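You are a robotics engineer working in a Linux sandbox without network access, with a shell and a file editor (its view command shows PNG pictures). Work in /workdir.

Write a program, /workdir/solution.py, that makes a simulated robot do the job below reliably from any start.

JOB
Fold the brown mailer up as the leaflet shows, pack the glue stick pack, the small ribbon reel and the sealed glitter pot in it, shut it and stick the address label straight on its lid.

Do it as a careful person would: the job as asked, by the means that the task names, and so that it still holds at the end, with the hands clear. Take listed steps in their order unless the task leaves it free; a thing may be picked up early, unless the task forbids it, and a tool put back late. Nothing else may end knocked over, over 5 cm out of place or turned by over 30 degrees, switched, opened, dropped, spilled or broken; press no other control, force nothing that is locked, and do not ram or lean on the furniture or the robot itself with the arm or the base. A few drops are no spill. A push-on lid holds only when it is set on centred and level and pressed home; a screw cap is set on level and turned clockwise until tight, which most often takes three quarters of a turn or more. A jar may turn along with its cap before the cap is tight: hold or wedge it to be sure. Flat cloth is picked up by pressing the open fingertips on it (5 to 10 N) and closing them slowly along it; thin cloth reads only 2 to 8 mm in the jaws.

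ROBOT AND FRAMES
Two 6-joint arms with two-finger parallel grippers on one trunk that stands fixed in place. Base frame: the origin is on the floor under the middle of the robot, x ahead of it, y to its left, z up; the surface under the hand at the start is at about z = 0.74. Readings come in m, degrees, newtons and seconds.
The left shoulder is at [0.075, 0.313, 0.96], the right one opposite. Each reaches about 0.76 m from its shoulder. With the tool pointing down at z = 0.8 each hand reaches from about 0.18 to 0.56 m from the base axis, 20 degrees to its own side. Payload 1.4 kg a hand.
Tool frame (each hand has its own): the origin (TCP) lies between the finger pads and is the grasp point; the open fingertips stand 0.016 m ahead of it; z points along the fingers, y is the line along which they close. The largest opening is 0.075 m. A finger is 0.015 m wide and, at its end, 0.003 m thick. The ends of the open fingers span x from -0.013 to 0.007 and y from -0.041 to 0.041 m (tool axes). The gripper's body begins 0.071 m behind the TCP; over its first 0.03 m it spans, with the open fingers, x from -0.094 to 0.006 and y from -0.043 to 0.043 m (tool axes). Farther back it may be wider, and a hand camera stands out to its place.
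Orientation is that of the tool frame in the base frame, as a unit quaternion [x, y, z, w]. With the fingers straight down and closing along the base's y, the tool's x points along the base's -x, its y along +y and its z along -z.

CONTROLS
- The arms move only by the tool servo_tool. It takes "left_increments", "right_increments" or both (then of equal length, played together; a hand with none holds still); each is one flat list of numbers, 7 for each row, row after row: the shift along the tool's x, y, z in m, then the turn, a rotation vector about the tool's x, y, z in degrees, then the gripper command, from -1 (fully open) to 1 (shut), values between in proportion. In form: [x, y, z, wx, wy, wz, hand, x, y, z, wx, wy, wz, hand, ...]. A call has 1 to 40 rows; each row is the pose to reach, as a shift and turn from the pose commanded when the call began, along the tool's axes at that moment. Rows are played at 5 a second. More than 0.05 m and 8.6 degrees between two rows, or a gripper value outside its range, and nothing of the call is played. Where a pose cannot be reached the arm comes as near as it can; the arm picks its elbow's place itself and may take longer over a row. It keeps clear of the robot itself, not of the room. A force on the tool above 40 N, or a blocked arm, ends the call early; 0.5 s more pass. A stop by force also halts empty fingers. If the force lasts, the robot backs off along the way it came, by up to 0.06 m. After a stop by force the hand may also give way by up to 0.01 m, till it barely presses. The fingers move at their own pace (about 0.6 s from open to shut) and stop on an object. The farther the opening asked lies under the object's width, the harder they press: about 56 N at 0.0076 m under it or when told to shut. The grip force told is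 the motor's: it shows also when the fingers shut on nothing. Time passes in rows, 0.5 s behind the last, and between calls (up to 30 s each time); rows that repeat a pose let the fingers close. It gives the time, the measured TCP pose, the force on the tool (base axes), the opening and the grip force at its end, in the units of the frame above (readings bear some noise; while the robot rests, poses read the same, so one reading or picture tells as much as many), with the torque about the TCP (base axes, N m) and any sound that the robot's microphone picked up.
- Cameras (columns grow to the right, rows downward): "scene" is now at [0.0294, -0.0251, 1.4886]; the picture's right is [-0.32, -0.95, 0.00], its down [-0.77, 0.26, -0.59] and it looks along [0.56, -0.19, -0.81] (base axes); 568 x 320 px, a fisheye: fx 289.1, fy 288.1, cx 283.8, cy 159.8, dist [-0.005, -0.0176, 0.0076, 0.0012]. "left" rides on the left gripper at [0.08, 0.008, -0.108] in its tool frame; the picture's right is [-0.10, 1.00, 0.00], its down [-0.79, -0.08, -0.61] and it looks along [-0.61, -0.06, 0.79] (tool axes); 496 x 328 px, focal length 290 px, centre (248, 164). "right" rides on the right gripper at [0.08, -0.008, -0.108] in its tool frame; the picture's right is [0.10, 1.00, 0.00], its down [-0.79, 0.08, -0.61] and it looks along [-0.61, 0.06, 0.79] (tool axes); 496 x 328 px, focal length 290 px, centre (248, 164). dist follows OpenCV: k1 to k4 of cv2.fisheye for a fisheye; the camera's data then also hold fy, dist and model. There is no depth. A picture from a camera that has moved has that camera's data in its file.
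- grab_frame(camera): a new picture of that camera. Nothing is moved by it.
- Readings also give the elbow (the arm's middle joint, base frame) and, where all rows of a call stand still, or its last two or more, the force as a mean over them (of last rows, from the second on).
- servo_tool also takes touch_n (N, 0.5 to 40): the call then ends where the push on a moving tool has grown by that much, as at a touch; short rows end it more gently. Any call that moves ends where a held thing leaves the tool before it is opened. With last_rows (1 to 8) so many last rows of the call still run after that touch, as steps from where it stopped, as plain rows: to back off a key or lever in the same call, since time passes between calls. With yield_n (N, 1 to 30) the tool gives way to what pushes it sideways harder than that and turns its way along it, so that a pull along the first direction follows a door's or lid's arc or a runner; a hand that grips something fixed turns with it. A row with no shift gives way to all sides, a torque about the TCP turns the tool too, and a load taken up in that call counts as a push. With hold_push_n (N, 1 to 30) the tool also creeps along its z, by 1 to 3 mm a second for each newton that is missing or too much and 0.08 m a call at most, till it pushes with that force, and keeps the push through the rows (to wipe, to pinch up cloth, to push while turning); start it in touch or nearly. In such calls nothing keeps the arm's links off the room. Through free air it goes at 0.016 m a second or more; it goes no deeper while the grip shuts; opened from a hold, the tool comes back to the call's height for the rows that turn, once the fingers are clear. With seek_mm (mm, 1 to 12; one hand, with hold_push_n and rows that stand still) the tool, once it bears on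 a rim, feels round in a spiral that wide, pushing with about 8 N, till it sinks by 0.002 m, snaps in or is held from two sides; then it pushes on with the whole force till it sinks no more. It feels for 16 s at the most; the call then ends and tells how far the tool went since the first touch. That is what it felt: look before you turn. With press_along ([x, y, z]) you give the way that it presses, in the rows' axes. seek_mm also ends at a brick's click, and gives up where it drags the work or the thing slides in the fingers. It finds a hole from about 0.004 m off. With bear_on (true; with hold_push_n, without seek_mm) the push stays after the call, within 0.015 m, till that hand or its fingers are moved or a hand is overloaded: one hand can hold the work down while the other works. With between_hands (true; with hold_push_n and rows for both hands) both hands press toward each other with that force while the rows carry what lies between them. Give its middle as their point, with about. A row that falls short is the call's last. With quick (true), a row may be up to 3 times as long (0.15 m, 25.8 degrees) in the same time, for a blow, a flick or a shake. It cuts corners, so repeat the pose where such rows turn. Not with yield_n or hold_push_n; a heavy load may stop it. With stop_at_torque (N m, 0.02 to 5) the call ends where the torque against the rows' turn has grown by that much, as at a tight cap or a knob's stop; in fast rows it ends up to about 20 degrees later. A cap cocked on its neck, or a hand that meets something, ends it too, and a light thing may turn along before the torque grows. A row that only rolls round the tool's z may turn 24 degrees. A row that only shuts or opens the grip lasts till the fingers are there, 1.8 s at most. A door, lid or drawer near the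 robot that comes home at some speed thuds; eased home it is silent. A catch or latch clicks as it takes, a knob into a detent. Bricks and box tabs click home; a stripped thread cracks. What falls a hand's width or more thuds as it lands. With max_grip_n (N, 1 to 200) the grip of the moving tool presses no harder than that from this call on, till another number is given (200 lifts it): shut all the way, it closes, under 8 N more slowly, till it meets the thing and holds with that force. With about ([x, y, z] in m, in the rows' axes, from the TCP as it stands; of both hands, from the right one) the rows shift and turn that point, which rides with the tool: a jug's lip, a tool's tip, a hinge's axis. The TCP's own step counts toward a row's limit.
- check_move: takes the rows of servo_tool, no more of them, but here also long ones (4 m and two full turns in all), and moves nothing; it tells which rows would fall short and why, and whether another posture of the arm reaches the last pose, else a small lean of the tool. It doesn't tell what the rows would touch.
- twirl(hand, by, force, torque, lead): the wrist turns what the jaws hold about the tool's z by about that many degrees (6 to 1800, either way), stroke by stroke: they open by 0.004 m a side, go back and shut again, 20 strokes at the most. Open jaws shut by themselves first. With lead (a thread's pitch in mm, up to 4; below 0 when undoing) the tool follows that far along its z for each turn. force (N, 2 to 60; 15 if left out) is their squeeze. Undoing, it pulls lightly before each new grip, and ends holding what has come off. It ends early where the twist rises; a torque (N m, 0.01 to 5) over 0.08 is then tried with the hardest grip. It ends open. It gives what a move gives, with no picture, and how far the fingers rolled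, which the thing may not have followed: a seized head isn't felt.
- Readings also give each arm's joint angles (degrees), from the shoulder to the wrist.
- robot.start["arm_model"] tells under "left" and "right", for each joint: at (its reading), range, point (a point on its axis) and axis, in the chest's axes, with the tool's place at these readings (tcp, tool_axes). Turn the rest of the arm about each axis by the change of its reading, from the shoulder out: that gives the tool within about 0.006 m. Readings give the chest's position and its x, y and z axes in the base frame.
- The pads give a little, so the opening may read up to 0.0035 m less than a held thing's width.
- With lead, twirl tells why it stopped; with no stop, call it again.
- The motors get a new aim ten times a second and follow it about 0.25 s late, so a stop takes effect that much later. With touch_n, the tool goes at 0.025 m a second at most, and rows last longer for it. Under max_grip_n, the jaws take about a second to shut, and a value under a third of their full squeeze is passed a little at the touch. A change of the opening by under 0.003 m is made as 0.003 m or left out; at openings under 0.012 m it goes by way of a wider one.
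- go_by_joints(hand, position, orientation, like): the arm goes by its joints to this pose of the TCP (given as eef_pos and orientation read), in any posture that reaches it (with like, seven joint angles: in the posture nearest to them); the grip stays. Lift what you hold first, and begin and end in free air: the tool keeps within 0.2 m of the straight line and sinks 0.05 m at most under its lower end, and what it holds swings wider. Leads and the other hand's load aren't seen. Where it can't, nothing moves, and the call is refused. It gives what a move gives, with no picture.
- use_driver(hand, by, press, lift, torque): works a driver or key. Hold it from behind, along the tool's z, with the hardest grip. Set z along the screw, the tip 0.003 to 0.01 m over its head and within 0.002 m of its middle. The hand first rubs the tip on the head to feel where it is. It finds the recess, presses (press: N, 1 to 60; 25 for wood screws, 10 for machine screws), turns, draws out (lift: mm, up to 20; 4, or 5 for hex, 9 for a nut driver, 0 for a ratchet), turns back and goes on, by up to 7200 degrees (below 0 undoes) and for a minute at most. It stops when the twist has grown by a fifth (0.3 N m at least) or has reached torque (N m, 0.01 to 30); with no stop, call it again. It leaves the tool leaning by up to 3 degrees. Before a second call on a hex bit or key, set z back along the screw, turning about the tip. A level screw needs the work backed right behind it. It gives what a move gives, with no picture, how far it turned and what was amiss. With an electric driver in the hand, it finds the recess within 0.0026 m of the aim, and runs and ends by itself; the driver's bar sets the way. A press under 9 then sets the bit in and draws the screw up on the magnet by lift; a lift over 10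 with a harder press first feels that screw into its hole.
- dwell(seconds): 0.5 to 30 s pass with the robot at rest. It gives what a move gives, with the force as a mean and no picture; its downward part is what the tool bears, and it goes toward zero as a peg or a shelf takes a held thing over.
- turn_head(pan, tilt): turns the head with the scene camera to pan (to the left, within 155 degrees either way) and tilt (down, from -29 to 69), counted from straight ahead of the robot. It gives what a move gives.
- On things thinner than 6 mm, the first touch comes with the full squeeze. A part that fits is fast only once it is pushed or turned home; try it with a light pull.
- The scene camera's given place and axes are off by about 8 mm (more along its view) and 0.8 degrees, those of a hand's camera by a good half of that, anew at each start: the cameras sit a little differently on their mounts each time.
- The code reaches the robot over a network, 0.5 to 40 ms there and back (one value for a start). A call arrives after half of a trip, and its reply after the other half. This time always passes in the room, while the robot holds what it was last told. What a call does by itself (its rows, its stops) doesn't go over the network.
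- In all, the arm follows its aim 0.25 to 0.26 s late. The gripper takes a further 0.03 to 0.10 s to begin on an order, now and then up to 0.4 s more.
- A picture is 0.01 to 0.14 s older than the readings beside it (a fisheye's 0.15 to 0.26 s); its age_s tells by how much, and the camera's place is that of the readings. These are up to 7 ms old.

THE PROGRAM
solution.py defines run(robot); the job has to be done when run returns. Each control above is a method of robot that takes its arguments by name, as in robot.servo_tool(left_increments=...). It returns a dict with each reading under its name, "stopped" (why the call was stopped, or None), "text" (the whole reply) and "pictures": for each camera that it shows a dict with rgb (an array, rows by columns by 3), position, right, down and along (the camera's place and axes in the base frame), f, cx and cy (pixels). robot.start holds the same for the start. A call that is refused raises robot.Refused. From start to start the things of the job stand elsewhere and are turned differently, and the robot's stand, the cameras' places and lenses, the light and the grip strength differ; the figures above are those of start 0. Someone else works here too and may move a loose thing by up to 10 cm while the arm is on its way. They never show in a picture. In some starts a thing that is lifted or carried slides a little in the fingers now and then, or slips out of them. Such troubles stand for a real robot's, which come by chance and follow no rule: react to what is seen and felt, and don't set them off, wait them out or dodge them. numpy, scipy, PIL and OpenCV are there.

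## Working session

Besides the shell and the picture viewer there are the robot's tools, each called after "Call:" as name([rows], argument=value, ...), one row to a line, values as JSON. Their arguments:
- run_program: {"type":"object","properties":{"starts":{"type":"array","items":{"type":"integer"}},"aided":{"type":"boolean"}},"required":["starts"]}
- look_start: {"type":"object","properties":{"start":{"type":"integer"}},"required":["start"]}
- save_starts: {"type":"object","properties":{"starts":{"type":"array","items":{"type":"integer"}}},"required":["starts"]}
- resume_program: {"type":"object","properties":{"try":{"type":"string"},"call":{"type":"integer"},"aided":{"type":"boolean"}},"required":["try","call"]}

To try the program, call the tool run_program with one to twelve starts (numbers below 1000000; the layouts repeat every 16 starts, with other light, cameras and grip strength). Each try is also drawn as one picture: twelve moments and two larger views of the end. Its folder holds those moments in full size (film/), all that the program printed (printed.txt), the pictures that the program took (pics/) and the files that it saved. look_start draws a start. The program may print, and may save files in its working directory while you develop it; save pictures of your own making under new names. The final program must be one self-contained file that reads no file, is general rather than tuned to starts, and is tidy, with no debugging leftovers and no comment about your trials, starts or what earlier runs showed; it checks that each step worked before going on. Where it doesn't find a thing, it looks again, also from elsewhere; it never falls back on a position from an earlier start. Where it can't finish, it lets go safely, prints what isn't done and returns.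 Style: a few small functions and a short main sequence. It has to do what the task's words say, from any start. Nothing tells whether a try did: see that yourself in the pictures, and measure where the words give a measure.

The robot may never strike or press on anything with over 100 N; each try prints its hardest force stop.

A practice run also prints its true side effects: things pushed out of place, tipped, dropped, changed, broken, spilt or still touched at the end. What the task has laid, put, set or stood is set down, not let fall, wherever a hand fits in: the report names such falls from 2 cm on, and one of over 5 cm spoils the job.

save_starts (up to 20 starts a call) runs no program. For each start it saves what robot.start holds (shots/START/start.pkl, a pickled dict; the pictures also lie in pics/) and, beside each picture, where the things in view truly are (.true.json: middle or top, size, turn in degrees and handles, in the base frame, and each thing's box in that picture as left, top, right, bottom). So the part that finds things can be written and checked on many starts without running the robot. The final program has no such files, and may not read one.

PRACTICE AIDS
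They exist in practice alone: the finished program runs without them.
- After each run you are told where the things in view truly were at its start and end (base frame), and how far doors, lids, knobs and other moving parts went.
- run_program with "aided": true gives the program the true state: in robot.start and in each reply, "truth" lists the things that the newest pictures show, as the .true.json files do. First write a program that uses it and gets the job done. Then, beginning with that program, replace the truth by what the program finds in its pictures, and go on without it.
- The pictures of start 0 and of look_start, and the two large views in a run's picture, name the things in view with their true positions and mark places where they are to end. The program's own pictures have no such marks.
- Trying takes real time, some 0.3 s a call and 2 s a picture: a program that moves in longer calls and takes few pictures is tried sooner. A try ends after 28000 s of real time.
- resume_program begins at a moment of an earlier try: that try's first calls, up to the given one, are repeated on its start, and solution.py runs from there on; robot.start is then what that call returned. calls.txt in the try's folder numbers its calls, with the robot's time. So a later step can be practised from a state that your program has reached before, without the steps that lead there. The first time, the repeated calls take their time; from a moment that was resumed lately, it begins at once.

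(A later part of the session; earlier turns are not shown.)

```bash
cd /workdir; cat src/70_fold.py src/75_sides.py
```

```text
# ---------------------------------------------------------------- bending creases

class Hinge:
    """A point of a crease, with the directions of its panel when flat and when folded square."""

    def __init__(self, rig, crease, at=0., angles=None):
        panel, known = PANELS[crease], rig.known
        R, t, _ = fold(known.pose, [(angles or {}).get(name, known.angle(name)) for name in CREASES])
        R, t = R[NAMES.index(panel.parent)], t[NAMES.index(panel.parent)]
        self.point = R @ (panel.crease + at * np.abs(np.cross(panel.way, Z))) + t
        self.flat, self.square = R @ panel.way, R @ Z
        self.crease, self.length = crease, np.ptp(panel.outline @ np.cross(panel.way, Z))

    def along(self, angle):
        return cosd(angle) * self.flat + sind(angle) * self.square

    def push(self, angle, radius, R, effort=1., gap=0., opening=0.):
        """The way in which a fingertip holds the panel at this angle from its outer side; of open fingers, the rear one."""
        normal = self.along(angle + 90)
        force = effort * CREASE_STIFFNESS * self.length * (0.45 * angle + 5.5) / radius * normal
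        way = touching(self.point + radius * self.along(angle) - (HALF_CARD + gap) * normal, R, normal, force)
        return way._replace(tip=way.tip - (opening / 2 + 0.003 * (opening > 0)) * self.outer(R), opening=opening)

    def outer(self, R):
        return R[:, 1] * np.sign(R[:, 1] @ self.flat)


CREASE_STIFFNESS = 0.0367  # N m per degree of spring-back and metre of crease
LEANING = 76               # the back wall rests at this angle till the side walls are rolled
KEPT = 0.6                 # the part of a bend that stays after it has been held


def bear(rig, hand, way, direction):
    """Push on along a direction till the soft arm has truly come to this way."""
    extra = 0.
    for _ in range(3):
        lack = (way.tip + FLEX * way.force - rig.pose(hand)[0]) @ direction
        if abs(lack) < 0.0015:
            break
        extra = np.clip(extra + 1.2 * lack, -0.025, 0.025)
        rig.move({hand: [way._replace(tip=way.tip + extra * direction)]})


def edge_way(hinge, angle, height=0., radius=0.156, force=0 * Z, step=0.012):
    """The way that puts the outer finger's pad at the front edge of the blank, as that turns about the back crease."""
    R = frame(-Z - np.tan(np.radians(6)) * hinge.flat, np.cross(Z, hinge.flat))
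    return Way(hinge.point + radius * hinge.along(angle) + (height - HALF_CARD) * Z - 0.015 * hinge.outer(R), R, 0.03, force, step)


def lift_edge(rig, hinge, newtons, top=60):
    """Press a pad against the edge and lead it up by friction; hold it there and let it spring back. Tells whether it came along."""
    way = lambda *args, **options: edge_way(hinge, *args, **options)
    rig.arrive({'left': [way(0, 0.09, 0.168, step=0.04), way(0, 0.012, 0.168, step=0.04)]})
    rig.move({'left': [way(0, -0.005, 0.168, step=0.004)]})
    floor = (rig.pose('left')[0] - way(0).tip)[2]
    held = lambda angle, lift, part=1: way(angle, floor, force=part * (lift * hinge.along(angle + 90) - newtons * hinge.along(angle)))
    ways = [way(0, floor, 0.168), way(0, floor - 0.001, 0.152, step=0.004), held(0, -1)]
    rig.move({'left': ways + [held(angle, 0.27 * newtons * min(1, angle / 20)) for angle in range(10, top + 1, 10)]})
    lifted = np.linalg.norm(rig.pose('left')[0] - way(0, floor, 0).tip) > 0.142
    if lifted:
        rig.wait(6)
    ways, off = [held(top * part, 2, easing) for part, easing in ((0.87, 0.7), (0.73, 0.4), (KEPT, 0))], way(KEPT * top, 0, 0.171)
    rig.arrive({'left': [*ways * lifted, off, raised(off, 0.03)]})
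    return lifted


def start_back_wall(rig):
    """Hold the back wall down and lift the blank's front edge, which leaves the base standing off the table."""
    mailer, hinge = rig.mailer(), Hinge(rig, 'back', 0.03)
    hinge.flat = -hinge.flat
    hold = touching(mailer.at(0.03, 0.085, 0.003), mailer.tool(0, 30, 0))
    come_down(rig, {'right': hold})
    for newtons in 8, 8, 9, 7.5:
        try:
            press(rig, 'right', hold, 18)
            if rig.known.angle('back') > 18 or lift_edge(rig, hinge, newtons):
                break
        except Trouble:
            retreat(rig, 'left')
    let_go(rig, {'right': hold})
    rig.known.expect('back', 27, 8)


def bend(rig, hand, hinge, way, start, top, seconds=10):
    """Lead a panel along these ways to the top angle, hold it there, and let it spring back."""
    rig.move({hand: [way(angle, effort=min(1, (angle - start + 5) / 25)) for angle in np.linspace(start, top, 12)]})
    bear(rig, hand, way(top), hinge.along(top + 90))
    rig.wait(seconds)
    ways = [way(top - (1 - KEPT) * top * part, effort=1 - part) for part in np.linspace(0.2, 1, 5)]
    ways.append(way(KEPT * top, effort=0, gap=0.015))
    rig.arrive({hand: [*ways, backed(ways[-1], 0.07)]})
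    rig.known.expect(hinge.crease, KEPT * top, 6)


def bend_back_wall(rig, top=147):
    """Hold the base and push the back wall over from behind."""
    hold = touching(rig.mailer().at(0, -0.035, 0.003), rig.mailer().tool(0, -52, 0))
    come_down(rig, {'left': hold}, 0.12)
    press(rig, 'left', hold, 13)
    mailer, hinge, now = locate(rig), Hinge(rig, 'back'), rig.known.angle('back')

    def way(angle, effort=1., gap=0.):
        radius = np.interp(angle, (45, 70, 90, 110, 135), (0.18, 0.115, 0.09, 0.07, 0.056))
        R = mailer.tool(0, np.interp(angle, (38, 58, 112), (40, 62, 10)), 0)
        push = hinge.push(angle, radius, R, effort * np.interp(angle, (138, 148), (1, 1.7)), gap)
        return push._replace(force=push.force - np.interp(angle, (130, 145), (0.35, 0.1)) * np.linalg.norm(push.force) * hinge.along(angle))

    first = way(now, effort=0, gap=0.023)
    rig.arrive({'right': [backed(first, 0.12), backed(first, 0.04), first]})
    bend(rig, 'right', hinge, way, now, top)
    rig.arrive({'left': [hold._replace(step=0.02), backed(hold, 0.06)]})
    rig.known.expect('lid', 0, 4)
    for hand in SIDE:
        rig.known.expect(f'{hand} back ear', -25, 4)


def start_front_wall(rig):
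    """Put a finger under the front wall while the base stands off the table, press the base down and lift the wall a little."""
    mailer, hinge = rig.mailer(), Hinge(rig, 'front', 0.03)
    hold = touching(mailer.at(0.03, 0.01, 0.003), mailer.tool(0, 25, 0))
    under, lifting = (hinge.push(angle, 0.036, mailer.tool(0, -46, 0), effort) for angle, effort in ((32, 0), (40, 0.9)))
    rig.arrive({'left': [backed(under, 0.12), backed(under, 0.06), under], 'right': [raised(hold, h) for h in (0.09, 0.05, 0.03)]})
    press(rig, 'right', hold, 18)
    rig.move({'left': [lifting]})
    bear(rig, 'left', lifting, hinge.along(130))
    rig.wait(1)
    rig.arrive({'left': [under, backed(under, 0.07)]})
    let_go(rig, {'right': hold})
    rig.known.expect('front', 23, 6)


def carry(rig, goal):
    """Take the mailer by its standing flap and slide it to the goal."""
    start, back = rig.known.pose, rig.known.angle('back')
    places = [Place(pose) for pose in np.linspace(start, [*goal[:2], start[2] + wrap(goal[2] - start[2])], 7)]
    ways = [Way(place.at(0, 0.0515 + 0.177 * cosd(back), 0.177), place.tool(38, 0, 0), step=0.015) for place in places]
    first, last = ways[0]._replace(opening=OPEN), ways[-1]._replace(opening=0.04)
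    rig.arrive({'right': [backed(first, 0.05), first]})
    if rig.grip('right', 0) < 0.001:
        raise Trouble('the flap was missed')
    rig.move({'right': [way._replace(tip=way.tip + 0.004 * Z) for way in ways] + ways[-1:]})
    rig.grip('right', last.opening)
    rig.arrive({'right': [backed(last, 0.05)]})
    rig.known.reset(POSE, goal, (0.006, 0.006, 4))
    park(rig, 'right')


def nudge(rig, hand, hinge, radius, R, end):
    """Push a wall to an angle at which the friction of its crease will keep it."""
    start = rig.known.angle(hinge.crease)
    sense = np.sign(end - start)

    def way(angle, gap=0., moment=0.):
        normal = sense * hinge.along(angle + 90)
        return touching(hinge.point + radius * hinge.along(angle) - (HALF_CARD + gap) * normal, R, normal, moment / radius * normal)

    first, last = way(start, 0.024), way(end, 0, 0.12)
    rig.arrive({hand: [backed(first, 0.06), first]})
    rig.move({hand: [way(start), last]})
    rig.arrive({hand: [first, backed(first, 0.06)]})
    rig.known.expect(hinge.crease, end, 3)


def lean_lid(rig):
    hold = hold_base(rig, 'left', 12)
    nudge(rig, 'right', Hinge(rig, 'back', 0.05), 0.13, rig.mailer().tool(42, -30, 0), LEANING)
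    let_go(rig, {'left': hold})


def bend_front_wall(rig, top=146):
    """Hold the base and push the front wall over with the pad of an open hand."""
    mailer, hinge, now = rig.mailer(), Hinge(rig, 'front', 0.065), rig.known.angle('front')
    hold = touching(mailer.at(0.082, 0.022, 0.003), mailer.tool(35, -3, 179))

    def way(angle, **options):
        push = hinge.push(angle, 0.042, mailer.tool(-32, -28, 180), opening=np.interp(angle, (40, 110), (0.05, 0.02)), **options)
        return push._replace(tip=push.tip + 0.011 * (hinge.along(angle) - hinge.along(max(angle, 62))))

    first = way(now, effort=0)
    first = first._replace(tip=first.tip + 0.012 * hinge.flat)
    outside = hold._replace(tip=hold.tip + 0.04 * mailer.u - 0.02 * mailer.v + 0.06 * Z)
    rig.arrive({'right': [raised(outside, 0.05), outside, raised(hold, 0.012)], 'left': [raised(first, h) for h in (0.1, 0.05, 0.02)]})
    press(rig, 'right', hold, 20)
    rig.move({'left': [first._replace(step=0.004)]})
    bend(rig, 'left', hinge, way, now, top)
    rig.arrive({'right': [hold._replace(step=0.02), outside, raised(outside, 0.05)]})
    for hand in SIDE:
        rig.known.expect(f'{hand} front ear', -17, 4)


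def hold_base(rig, hand, newtons=18):
    """Press the middle of the base down, from the hand's own side."""
    mailer = rig.mailer(hand)
    hold = touching(mailer.at(0.02, 0.005, 0.003), mailer.tool(35, -20, -10))
    come_down(rig, {hand: hold})
    return press(rig, hand, hold, newtons)


def bend_ear(rig, hand, wall, top=148):
    """Push an ear round its crease, low down so that its wall isn't bent back."""
    mailer, ear = rig.mailer(hand), f'{hand} {wall} ear'
    hinge, now = Hinge(rig, ear, 0.061 if wall == 'back' else -0.061), rig.known.angle(ear)
    tools = ((35, 0, 260), (30, -33, 207)) if wall == 'back' else ((16, -20, 220), (31, 4, 210))

    def way(angle, effort=1., gap=0.):
        push = hinge.push(angle, 0.036, mailer.tool(*between(angle, (-25, 140), tools)), 0.65 * effort, gap)
        return push._replace(force=push.force - effort * (angle > 90) * Z)

    first = way(now, effort=0, gap=0.016)
    rig.arrive({hand: [backed(first, 0.1), backed(first, 0.04), first]})
    bend(rig, hand, hinge, way, now, top)


def square_walls(rig):
    """Push the back and front walls upright against their ears, with the base held."""
    mailer = rig.mailer()
    beside = Way(mailer.at(0.17, 0.02, 0.16), mailer.tool(40, 0, 0))
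    rig.arrive({'right': [beside]})
    nudge(rig, 'right', Hinge(rig, 'back', 0.108), 0.112, beside.R, 97)
    rig.arrive({'right': [beside]})
    nudge(rig, 'right', Hinge(rig, 'front', 0.068), 0.044, mailer.tool(30, -14, 0), 96)
    for wall in 'front', 'back':
        rig.known.expect(wall, 89, 2)


# ---------------------------------------------------------------- rolling the side walls

def jaws(mailer, inner, outer, push=(0, 0), v=-11, forward=29):
    """The way that puts the two fingertips at these places (u, w, in mm) and pushes with this force (u, w)."""
    (u, w), (du, dw) = np.add(inner, outer) / 2000, np.subtract(outer, inner)
    return Way(mailer.at(u, v / 1000, w), mailer.tool(np.degrees(np.arctan2(-dw, du)), -forward, 270), np.hypot(du, dw) / 1000,
               push[0] * mailer.u + push[1] * Z, 0.01)


def start_side(rig, hand):
    """Hold a side wall down and tip the mailer toward it by the front wall, which leaves the side standing off the table."""
    mailer, lifter, hinge = rig.mailer(hand), OTHER[hand], Hinge(rig, f'{hand} outer')
    hold = touching(mailer.at(0.13, -0.025, 0.003), mailer.tool(25, -32, 270))
    turns = [spin(angle * np.cross(Z, mailer.u)) for angle in np.linspace(0, 40, 6)]
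    for lean in 40, 47, 54:
        tip, R = mailer.at(-0.045, -0.0515, 0.033), mailer.tool(-lean, 0, 180)
        ways = [Way(hinge.point + turn @ (tip - hinge.point), turn @ R, step=0.015) for turn in turns]
        if rig.reaches(lifter, ways):
            break
    beside = ways[0]._replace(opening=0.035)
    rig.arrive({hand: [raised(hold, 0.09), raised(hold, 0.012)], lifter: [raised(beside, 0.07), beside]})
    press(rig, hand, hold, 15)
    if rig.grip(lifter, 0) < 0.001:
        raise Trouble('the front wall was missed')
    rig.move({lifter: [way._replace(force=Z) for way in ways]})
    rig.wait(10)
    rig.move({lifter: ways[:2:-1]})
    let_go(rig, {hand: hold})
    rig.move({lifter: ways[2::-1]})
    rig.grip(lifter, beside.opening)
    let_go(rig, {lifter: beside}, 0.07)
    rig.known.expect(hinge.crease, 23, 5)


def raise_side(rig, hand):
    """Put a pad under the edge of the side wall and lift it nearly upright."""
    over = lambda mailer: Way(mailer.at(0.176, -0.02, 0.012), mailer.tool(8, -20, 270), 0.06)
    rig.arrive({hand: [raised(over(rig.mailer(hand)), 0.09)]})
    rig.glance(hand)
    mailer, hinge = rig.mailer(hand), Hinge(rig, f'{hand} outer', -0.02)

    def way(angle, lean, opening, newtons=1.5):
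        R, normal = mailer.tool(lean, -20, 270), hinge.along(angle + 90)
        pad = hinge.point + 0.092 * hinge.along(angle) - (HALF_CARD + 0.0165 * np.tan(np.radians(max(0, 90 - lean - angle)))) * normal
        return Way(pad - opening / 2 * hinge.outer(R), R, opening, newtons * normal, 0.012)

    rig.arrive({hand: [raised(over(mailer), 0.012)]})
    rig.move({hand: [way(22, 22, 0.06, 0), way(30, 32, 0.055), way(45, 35, 0.045), way(60, 25, 0.035), way(78, 5, 0.03), way(60, 25, 0.03, 0.5)]})


def crease_top(rig, hand):
    """Take the inner wall up to the outer one between the jaws, and bend the stiff crease there alone."""
    mailer, hinge = rig.mailer(hand), Hinge(rig, f'{hand} outer', -0.024)

    def way(outer, top, depth, opening=0., newtons=0.):
        tip = hinge.point + 0.053 * hinge.along(outer) + depth * hinge.along(outer + top)
        return Way(tip, mailer.tool(90 - outer - top, -20, 270), opening, newtons * hinge.along(outer + 90), 0.01)

    rig.move({hand: [way(42, 4, 0.03, 0.03), way(42, 2, 0.0025, 0.03)]})
    if rig.grip(hand, 0) < 0.001:
        raise Trouble('the side wall was missed')
    for outer, top, n in (34, 20, -1.5), (24, 45, -2.5), (14, 78, -2.5):
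        rig.move({hand: [way(outer, top, 0.003, 0, n)]})
    rig.move({hand: [way(40, 42, 0.003)]})
    rig.grip(hand, 0.025)
    rig.arrive({hand: [way(40, 42, 0.07, 0.025)]})
    rig.known.expect(f'{hand} outer', 40, 5)
    rig.known.expect(f'{hand} top', 42, 3)


def roll_side(rig, hand, hold):
    """Lead the inner wall over the ears and down, till its foot is between the jaws."""
    way = lambda *args: jaws(rig.mailer(hand), *args)
    first = way((165, 72), (174, 68))
    rig.arrive({hand: [raised(first, 0.045), first]})
    rig.move({hand: [way((135, 74), (153, 66)), way((108, 80), (135, 66), (-1, -0.5)), way((84, 68), (132, 32), (-1, -2))]})
    insist(rig, hand, [way((68, 70), (107, 36), (-2, -2)), way((54, 68), (91, 38), (-3, -2)), way((49, 52), (91, 30), (-1, -4)),
                       way((49, 30), (91, 22), (0, -3.5)), way((49, 14), (91, 14), (0, -2))], hold)


def seat_tab(rig, hand, hold):
    """Pinch the inner wall's foot to the outer wall, then draw it down so that its tab enters the slot. Tells where the wall stands."""
    mailer, clicks = rig.mailer(hand), rig.clicks
    way = lambda *args: jaws(mailer, *args)
    for push in (6, -7), (7, -9), (5, -11):
        shut, drawn = way((81, 15), (91, 15))._replace(opening=0.), way((81, 13), (97, 13), push)
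        insist(rig, hand, [way((60, 14), (91, 14)), shut], hold)
        wall = (rig.pose(hand)[0] - mailer.origin) @ mailer.u - 0.001
        insist(rig, hand, [drawn._replace(opening=0.), drawn, way((77, 11), (93, 11))], hold)
        if rig.clicks > clicks:
            break
    last = way((72, 11), (98, 11))
    rig.grip(hand, last.opening)
    rig.arrive({hand: [backed(last, 0.075)]})
    return wall


def click_tab(rig, hand, wall):
    mailer = rig.mailer(hand)
    top = touching(mailer.at(wall - 0.001, -0.005, 0.058), mailer.tool(0, -29, 270))
    rig.arrive({hand: [raised(top, 0.025), raised(top, 0.012)]})
    press(rig, hand, top, 9)
    let_go(rig, {hand: top}, 0.04)
```

```bash
cd /workdir; cat src/80_lid.py src/85_pack.py src/88_label.py src/89_job.py
```

```text
# ---------------------------------------------------------------- the lid

def hold_middle(rig, hand):
    """Press the base down between the folded wings."""
    mailer = rig.mailer(hand)
    hold = touching(mailer.at(0.003, 0.012, 0.003), mailer.tool(25, -25, 0))
    rig.arrive({hand: [backed(hold, 0.16), backed(hold, 0.07), raised(hold, 0.012)]})
    return press(rig, hand, hold, 18)


def bend_wing(rig, hand, hold):
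    """Push a wing round with one finger and pinch it flat against the lid."""
    mailer = rig.mailer(hand)

    def way(angle, opening, effort=0., gap=0., radius=0.035):
        push = Hinge(rig, f'{hand} wing', 0.15).push(angle, radius, R, effort, gap)
        return push._replace(tip=push.tip + opening / 2 * R[:, 1] * np.sign(R[:, 1] @ mailer.v), opening=opening, step=0.015)

    for turn in 0, 5, 10:
        R = mailer.tool(45, -0.7 * turn, 180 + 1.4 * turn)
        if rig.reaches(hand, [way(0, 0.05), way(170, 0.)], 6):
            break
    rig.arrive({hand: [backed(way(0, 0.045, gap=0.016), 0.09)]})
    rig.glance(hand)
    rig.arrive({hand: [way(0, 0.045, gap=0.016)]})
    rig.move({hand: [way(0, 0.045), way(20, 0.045, 2), way(40, 0.045, 1.5, 0, 0.042)]})
    bear(rig, hand, way(40, 0.045, 1.5, 0, 0.042), -mailer.v)
    rig.move({hand: [way(70, 0.05, 0.9), way(95, 0.05, 0.8)]})
    insist(rig, hand, [way(120, 0.04, 0.4), way(145, 0.028), way(165, 0.014), way(168, 0.)], hold)
    last = way(85, 0.05, gap=0.012)
    insist(rig, hand, [way(145, 0.03), way(115, 0.045), last], hold)
    rig.arrive({hand: [backed(last, 0.08)]})
    rig.known.expect(f'{hand} wing', 90, 3)


def hold_wall(rig, hand, newtons):
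    """Press on the top of a side wall, clear of the lid."""
    aim = lambda mailer: touching(mailer.at(0.086, -0.02, 0.056), mailer.tool(32, -10, 270))
    rig.arrive({hand: [backed(aim(rig.mailer(hand)), 0.1), backed(aim(rig.mailer(hand)), 0.05)]})
    rig.glance(hand)
    hold = aim(rig.mailer(hand))
    rig.arrive({hand: [raised(hold, 0.012)]})
    rig.move({hand: [hold._replace(step=0.004), raised(hold, -0.004)._replace(step=0.004), hold._replace(force=-newtons * Z, step=0.012)]})
    if rig.pose(hand)[0][2] < hold.tip[2] - 0.02:
        raise Trouble('the finger slid off the side wall')
    return hold._replace(force=-newtons * Z, step=0.012)


def tilted(mailer, forward):
    """A tool that closes along v and leans to its own side, turned forward about the lid's crease."""
    return spin(forward * np.cross(mailer.v, Z)) @ mailer.tool(34, 0, 0)


def bend_flap(rig, hand):
    """Take the tuck flap between the jaws and turn it forward, while the lid leans back to make room for the arm."""
    def way(lid, flap, effort=0., opening=0.):
        hinge = Hinge(rig, 'flap', 0, {'lid': lid})
        return Way(hinge.point + 0.012 * hinge.along(flap), tilted(rig.mailer(hand), lid + flap), opening, -4 * effort * hinge.square, 0.015)

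    first, last = way(0, 0, opening=0.04), way(-40, 57, opening=0.03)
    rig.arrive({hand: [backed(first, 0.06), first]})
    if rig.grip(hand, 0) < 0.001:
        raise Trouble('the flap was missed')
    rig.move({hand: [way(0, 20, 0.7), way(-15, 60, 1), way(-42, 85, 1), way(-70, 100, 1)]})
    rig.wait(10)
    rig.move({hand: [way(-55, 80, 0.5), last._replace(opening=0.)]})
    rig.grip(hand, last.opening)
    rig.arrive({hand: [backed(last, 0.08)]})
    rig.known.expect('lid', -36, 5)
    rig.known.expect('flap', 57, 6)


def astride(rig, lid, flap, closing=0., inward=0., gap=0.):
    """The way that puts one fingertip on the flap and the other on the lid, or level behind it, and turns the lid with a force."""
    hinge = Hinge(rig, 'flap', -0.04, {'lid': lid})
    front = hinge.point + 0.034 * hinge.along(flap) - (HALF_CARD + gap) * hinge.along(flap + 90)
    across = hinge.point - 0.025 * hinge.flat - HALF_CARD * hinge.square - front
    across[2] = max(0, across[2])
    R = tilted(rig.mailer(), max(np.degrees(np.arcsin(unit(across)[2])), 5 - 0.6 * lid))
    return Way(front + across / 2 - 0.004 * R[:, 2], R, np.linalg.norm(across), closing * hinge.square - inward * hinge.flat, 0.015)


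def trace(rig, hand, ways, hold):
    """Go through these ways, each time making up for what the soft arm fell short of the one before."""
    extra = 0 * Z
    for way in ways:
        insist(rig, hand, [way._replace(tip=way.tip + extra)], hold)
        extra = np.clip(extra + 0.7 * (way.tip + FLEX * way.force - rig.pose(hand)[0]), -0.02, 0.02)


def tuck_flap(rig, hold):
    """Lower the lid by its flap, pinch the corner between them, and carry it down till the flap is inside the front wall."""
    way = lambda *args: astride(rig, *args)
    first = way(rig.known.angle('lid'), rig.known.angle('flap'), 0, 0, 0.012)
    first = first._replace(tip=first.tip + 0.015 * rig.mailer().v, opening=0.03)
    rig.arrive({'right': [backed(first, 0.07), first]})
    trace(rig, 'right', [way(-12, 63, 0.5, 0.3), way(8, 72, 0.5, 1), way(22, 85, 0.5, 1.7), way(24, 105, 0, 2.5), way(27, 122, 0.5, 2.5), *(way(lid, 123, 1.5, 2.5) for lid in (40, 52, 62))], hold)
    insist(rig, 'right', [way(67, 123, 2.5, 2.5), on_lid(rig, 68, 40, 0.033, 4), on_lid(rig, 69, 20, 0.035, 5), on_lid(rig, 72, 8, 0.05, 6)], hold)


def on_lid(rig, lid, forward, opening, newtons):
    """The way in which the rear fingertip presses the lid down at this angle."""
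    hinge, R = Hinge(rig, 'flap', -0.04, {'lid': lid}), tilted(rig.mailer(), forward)
    across = R[:, 1] * np.sign(R[:, 1] @ rig.mailer().v)
    return Way(hinge.point - 0.023 * hinge.flat - HALF_CARD * hinge.square - opening / 2 * across - 0.004 * R[:, 2], R, opening, -newtons * Z, 0.012)


def press_lid(rig):
    insist(rig, 'right', [on_lid(rig, 82, 8, 0.05, 8)])
    last = on_lid(rig, 90, 8, 0.05, 13)
    insist(rig, 'right', [last])
    rig.wait(10)
    let_go(rig, {'right': last}, 0.06)
    rig.known.expect('lid', 91, 3)
    rig.known.expect('flap', 90, 3)


# ---------------------------------------------------------------- packing

BOARD = 0.012
BEDS = {PACK.name: (0.0, 0.029), REEL.name: (-0.024, -0.001), POT.name: (0.037, -0.003)}


def search(rig, thing, near, reach):
    """Look for a thing with the scene camera, turned this way and that."""
    for pan, tilt in (0, 62), (25 * np.sign(near[1]), 60), (45 * np.sign(near[1]), 50):
        rig.turn_head(pan, tilt)
        seen = rig.spot('scene', thing, near, reach)
        if seen:
            return seen
    raise Trouble(f'the {thing.name} is not to be seen')


def hovering(thing, way):
    """The way from which the hand's camera sees a thing, clear of the fingers, that is to be taken in this way."""
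    return Way(way.tip + way.R @ [0.8 * thing.corners.max() - 0.03, 0, -0.09], way.R, OPEN)


def grasp_of(rig, thing, seen):
    """The way to take an item, and the lean of the tool in it."""
    on_board = seen.centre[2] > TABLE + thing.corners[:, 2].max() + 0.004
    home = np.degrees(np.arctan2(*(shoulder('left') - seen.centre)[1::-1]))
    if thing is PACK:
        tools = [(seen.yaw + turn, lean, tilt, abs(lean - 15) / 3 + abs(tilt) / 2) for turn in (-90, 90) for lean in (0, 15, 30) for tilt in (-15, 0, 15)]
    else:
        tools = [(home + turn, lean, 0, abs(lean - 22) / 2 + abs(turn) / 15) for turn in range(-100, 101, 20) for lean in (12, 22, 32)]
    choices = []
    for heading, lean, tilt, cost in tools:
        R = leaning(heading, lean, tilt)
        tip = np.r_[seen.centre[:2] + (0.007 * R[:, 2] + 0.004 * R[:, 0])[:2], TABLE + 0.004 + BOARD * on_board]
        way = Way(tip, R, min(OPEN, np.ptp(thing.corners[:, 0]) + 0.03), step=0.012)
        choices.append((rig.ease('left', [way, hovering(thing, way)]) - cost, way, lean))
    return max(choices, key=lambda choice: choice[0])[1:]


def watch(rig, hand, thing, seen, viewpoint):
    """Look at a thing with a hand's camera till two pictures show it in the same place."""
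    height = seen.centre[2]
    for _ in range(5):
        rig.arrive({hand: [viewpoint(seen)]})
        before, seen = seen, rig.spot(hand, thing, [*seen.centre[:2], height], 0.17)
        if not seen:
            raise Trouble(f'the {thing.name} is no longer there')
        if np.linalg.norm((seen.centre - before.centre)[:2]) < 0.004 and (len(thing.corners) > 8 or abs(sind(seen.yaw - before.yaw)) < 0.1):
            break
    return seen


def pick(rig, thing):
    """Take an item with the left hand. Tells the tool's lean."""
    park(rig, 'left', wide=True)
    seen = search(rig, thing, [0.45, 0.25, TABLE + 0.022], 0.36)
    way, lean = grasp_of(rig, thing, watch(rig, 'left', thing, seen, lambda seen: hovering(thing, grasp_of(rig, thing, seen)[0])))
    rig.move({'left': [backed(way, 0.04)._replace(step=0.03), way]})
    if not 0.015 < rig.grip('left', 0, max_grip_n=20) < 0.065:
        rig.grip('left', OPEN)
        raise Trouble(f'the {thing.name} was missed')
    rig.arrive({'left': [Way(way.tip + 0.02 * Z, way.R, step=0.015), Way(way.tip + 0.075 * Z, way.R)]})
    return lean


def lay_in(rig, thing, lean):
    """Bring the held item in over the front wall and set it down in its place, clear of those that lie there."""
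    mailer, (u, v) = rig.mailer(), BEDS[thing.name]
    R = leaning(rig.known.pose[2] + 180, lean, -18) if thing is PACK else leaning(rig.known.pose[2] + 270, lean)
    way = lambda u, v, w, step, opening=0., newtons=0: Way(mailer.at(u, v, w), R, opening, -newtons * Z, step)
    rig.arrive({'left': [way(u / 2, -0.08, 0.08, 0.03), way(u / 2, -0.002, 0.072, 0.02)]})
    if rig.width('left') < 0.01:
        raise Slip(f'the {thing.name} slipped out')
    for short in 0.013, 0.021:
        rig.move({'left': [way(u / 2, -0.002, 0.038, 0.012), way(u, v - short, 0.034, 0.012), way(u, v - short, 0.014, 0.005)]})
        if rig.pose('left')[0][2] < TABLE + 0.022:
            break
    rig.move({'left': [way(u, v, 0.016, 0.005), way(u, v, 0.004, 0.005, 0, 0.5)]})
    opening = rig.width('left') + 0.008
    rig.grip('left', opening, max_grip_n=200)
    rig.arrive({'left': [way(u, v - 0.003, 0.034, 0.012, opening), way(u / 2, -0.01, 0.07, 0.02, opening), way(u / 2, -0.08, 0.09, 0.04, opening)]})


# ---------------------------------------------------------------- the label

FEEDER_TOP, LID_TOP = 0.075, 0.0555
LABEL_U = 0.02    # the leaflet shows the label this far to the right of the lid's middle
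BITE = 0.014      # how far the label's free end goes between the jaws
DIP = 40          # the slope at which the label is brought onto the lid


def pincer(place, dip, swing):
    """A tool that closes from above and below, points along v, is swung to the left and then dipped."""
    return spin(-dip * place.u) @ spin(swing * Z) @ frame(place.v, -place.u)


def label_way(mailer, height, swing, shift=(0, 0)):
    """The way that holds the label's near end at this height over the lid, with its far end over or on its place."""
    free = 0.075 - BITE
    v = 0.038 - np.sqrt(free ** 2 - min(height, free * sind(DIP)) ** 2)
    return Way(mailer.at(LABEL_U + 0.004 + shift[0], v + shift[1], LID_TOP + height), pincer(mailer, DIP, swing), step=0.005)


def label_grasp(rig, seen):
    """The way to take the label by its free end, and the tool's swing, with which the lid is in reach too."""
    label, choices = Place([*seen.centre[:2], seen.yaw]), []
    for swing in 24, 31, 38:
        low = label_way(rig.mailer(), 0.005, swing)
        for dip in 25, 35, 45:
            way = Way(label.at(0.004, BITE - 0.0375, FEEDER_TOP - 0.001), pincer(label, dip, swing), 0.03, step=0.012)
            ease = rig.ease('right', [way, backed(way, 0.05), raised(way, 0.05), low])
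            choices.append((ease - dip / 5 - abs(swing - 31) / 5, way, swing))
    return max(choices, key=lambda choice: choice[0])[1:]


def peel_label(rig):
    """Take the label off its feeder. Tells the tool's swing."""
    park(rig, 'right', wide=True)
    seen = search(rig, LABEL, [0.45, -0.35, TABLE + FEEDER_TOP], 0.3)

    def viewpoint(seen):
        label = Place([*seen.centre[:2], seen.yaw])
        ways = [Way(label.at(0, -0.05, FEEDER_TOP + 0.05), label.tool(lean, -40, 270), OPEN) for lean in (0, 15, -15, 30)]
        return max(ways, key=lambda way: rig.ease('right', [way]))

    way, swing = label_grasp(rig, watch(rig, 'right', LABEL, seen, viewpoint)._replace(yaw=seen.yaw))
    rig.arrive({'right': [backed(way, 0.045)._replace(step=0.04), way]})
    rig.grip('right', 0)
    rig.arrive({'right': [Way(way.tip + height * Z, way.R, step=0.008) for height in (0.02, 0.05)]})
    return swing


def line_up_label(rig, swing):
    """Hold the label over the lid and correct its place by the other hand's camera. Tells the swing and the shift."""
    shift = np.zeros(2)
    above = Way(rig.mailer().at(-0.02, -0.015, 0.18), rig.mailer().tool(-25, -15, 150))
    rig.arrive({'left': [above]})
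    rig.glance('left')
    mailer = rig.mailer()
    for _ in range(4):
        way = label_way(mailer, 0.055, swing, shift)._replace(step=0.03)
        rig.arrive({'right': [way]})
        due = rig.pose('right')[0] + (0.0375 - BITE) * (cosd(DIP) * mailer.v - sind(DIP) * Z) - 0.004 * mailer.u
        seen = rig.spot('left', LABEL, due, 0.08, -DIP)
        if not seen:
            raise Trouble('the label is not in the hand')
        missed, turn = (due - seen.centre) @ mailer.axes[:, :2] - shift, wrap(2 * (rig.known.pose[2] - seen.yaw)) / 2
        swing, shift = swing + turn, shift + missed + [(0.0375 - BITE) * sind(turn), 0]
        if abs(turn) < 2 and np.abs(missed).max() < 0.003:
            break
    return swing, shift


def lay_label(rig, swing, shift):
    """Lay the label down from its far end, hold that with the other hand, and draw the fingers out."""
    mailer = rig.mailer()
    ways = [label_way(mailer, height, swing, shift) for height in (0.04, 0.03, 0.02, 0.012, 0.007)]
    rig.move({'right': ways})
    hold = touching(mailer.at(LABEL_U, 0.02, LID_TOP), mailer.tool(-30, 0, 270))
    come_down(rig, {'left': hold})
    press(rig, 'left', hold, 6)
    loose = ways[-1]._replace(tip=ways[-1].tip + 0.007 * spin(-DIP * mailer.u) @ Z, opening=0.014)
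    out = loose._replace(tip=loose.tip + 0.022 * mailer.u - 0.014 * mailer.v + 0.003 * Z)
    rig.arrive({'right': [loose, out, out._replace(tip=out.tip + 0.04 * mailer.u + 0.005 * Z, step=0.012)]})
    let_go(rig, {'left': hold}, 0.02)
    park(rig, 'right')


def rub_label(rig):
    """Press the label on all over."""
    mailer = rig.mailer()
    for v, u in (0.026, 0.012), (0.026, -0.012), (0, -0.012), (0, 0.012), (-0.026, 0.012), (-0.026, -0.012):
        dab = touching(mailer.at(LABEL_U + u, v, LID_TOP), mailer.tool(-20, -10, 270))
        rig.move({'left': [raised(dab, 0.012), dab._replace(step=0.004), dab._replace(force=-7 * Z), dab._replace(force=-7 * Z), raised(dab, 0.012)]})


# ---------------------------------------------------------------- the job

def first_place(room):
    """Where the blank is to lie across the table, with room for a hand at its front edge."""
    return room.place_for(np.vstack([RIM_POINT[OUTER, :2], [(u, -0.14) for u in (-0.06, -0.01, 0.04)]]), np.array([0.38, 0.03, 180]), 0.35)


def second_place(room):
    """Where the mailer is to face the robot, with room for its side walls, its open lid and the hands."""
    needed = [(u, v) for u in np.linspace(-0.215, 0.23, 12) for v in np.arange(-0.06, 0.11, 0.02)] + [(u, 0.19) for u in np.arange(-0.08, 0.1, 0.02)]
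    return room.place_for(np.array(needed), np.array([0.405, -0.04, -90]), 0.39)


def get_ready(rig):
    """Find the blank and the free room on the table, and learn the errors of both arms."""
    park(rig, *SIDE, wide=True)
    rig.known.state[POSE] = 0.42, -0.05, 0
    view = find_mailer(rig, range(0, 360, 5))
    rig.room = Room(rig.known.state, view)
    for hand in SIDE:
        calibrate(rig, hand)
    locate(rig)


def start_walls(rig):
    """Turn the blank so that it lies between the hands, and give its back and front creases a first bend."""
    if rig.known.angle('back') < 12:
        turn_flat_blank(rig, first_place(rig.room))
    start_back_wall(rig)
    start_front_wall(rig)


def fold_back_wall(rig):
    if rig.known.angle('back') < 80:
        bend_back_wall(rig)


def face_mailer(rig):
    """Turn the mailer's front to the robot, in a place with room on both sides."""
    goal = second_place(rig.room)
    if misses(rig.known.pose, goal) > 0.015:
        carry(rig, goal)


def fold_front_wall(rig):
    if rig.known.angle('back') > LEANING + 6:
        lean_lid(rig)
    if rig.known.angle('front') < 78:
        bend_front_wall(rig)


def fold_ears(rig, hand):
    hold = hold_base(rig, OTHER[hand], 20)
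    for wall in 'back', 'front':
        if rig.known.angle(f'{hand} {wall} ear') < 70:
            bend_ear(rig, hand, wall)
    let_go(rig, {OTHER[hand]: hold})


def roll_wall(rig, hand):
    """Raise a side wall, roll its inner wall over the ears and press the tab home."""
    angle, clicks = lambda panel: rig.known.angle(f'{hand} {panel}'), rig.clicks
    hold = hold_base(rig, OTHER[hand], 20)
    if angle('top') + angle('inner') < 30:
        raise_side(rig, hand)
        crease_top(rig, hand)
    if hand == 'right' and angle('outer') < 80:
        square_walls(rig)
    if angle('outer') < 80:
        roll_side(rig, hand, hold)
    click_tab(rig, hand, seat_tab(rig, hand, hold))
    let_go(rig, {OTHER[hand]: hold})
    for panel in 'outer', 'top', 'inner':
        rig.known.expect(f'{hand} {panel}', 90 if rig.clicks > clicks else 55, 1)
    if rig.clicks == clicks:
        raise Trouble('the tab did not click')


def fold_wing(rig, hand):
    hold = hold_middle(rig, OTHER[hand])
    bend_wing(rig, hand, hold)
    rig.arrive({OTHER[hand]: [hold._replace(force=0 * Z, step=0.02), backed(hold, 0.07), backed(hold, 0.16)]})


def fold_flap(rig):
    hold = hold_wall(rig, 'left', 14)
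    bend_flap(rig, 'right')
    let_go(rig, {'left': hold}, 0.03)


def pack(rig, thing):
    lay_in(rig, thing, pick(rig, thing))


def shut(rig):
    hold = hold_wall(rig, 'left', 18)
    tuck_flap(rig, hold)
    let_go(rig, {'left': hold}, 0.03)
    park(rig, 'left')
    press_lid(rig)


def stick_label(rig):
    lay_label(rig, *line_up_label(rig, peel_label(rig)))
    rub_label(rig)


# Each step names the creases that are measured after it, with the least angles that they have to show.
TRIES = 4
Step = namedtuple('Step', 'name action arguments goals')
JOB = [
    Step('starting the walls', start_walls, (), {'back': 20, 'front': 10}),
    Step('folding the back wall', fold_back_wall, (), {'back': 80}),
    Step('turning the mailer', face_mailer, (), {'back': 70}),
    Step('folding the front wall', fold_front_wall, (), {'back': 60, 'front': 78}),
    *(Step(f'folding the {hand} ears', fold_ears, (hand,), {'back': 60, 'front': 70, f'{hand} back ear': 70, f'{hand} front ear': 70})
      for hand in ('left', 'right')),
    *(step for hand in ('right', 'left') for step in (
        Step(f'starting the {hand} wall', start_side, (hand,), {f'{hand} outer': 14}),
        Step(f'rolling the {hand} wall', roll_wall, (hand,), {f'{hand} outer': 80, f'{hand} inner': 70}))),
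    *(Step(f'folding the {hand} wing', fold_wing, (hand,), {'lid': -60, f'{hand} wing': 80}) for hand in ('right', 'left')),
    Step('folding the tuck flap', fold_flap, (), {'lid': -60, 'flap': 35}),
    *(Step(f'packing the {thing.name}', pack, (thing,), {}) for thing in (PACK, REEL, POT)),
    Step('shutting the lid', shut, (), {'lid': 85}),
    Step('sticking the label on', stick_label, (), {'lid': 85})]


def carry_out(rig, step):
    """Do a step and look whether it worked; if not, back off and do it again."""
    trouble = None
    for _ in range(TRIES):
        try:
            if trouble:
                retreat(rig)
                survey(rig, step.goals)
            step.action(rig, *step.arguments)
            survey(rig, step.goals)
            for crease, least in step.goals.items():
                if rig.known.angle(crease) < least:
                    raise Trouble(f'the {crease} did not stay bent')
            return
        except Trouble as error:
            trouble = error
    raise trouble
```

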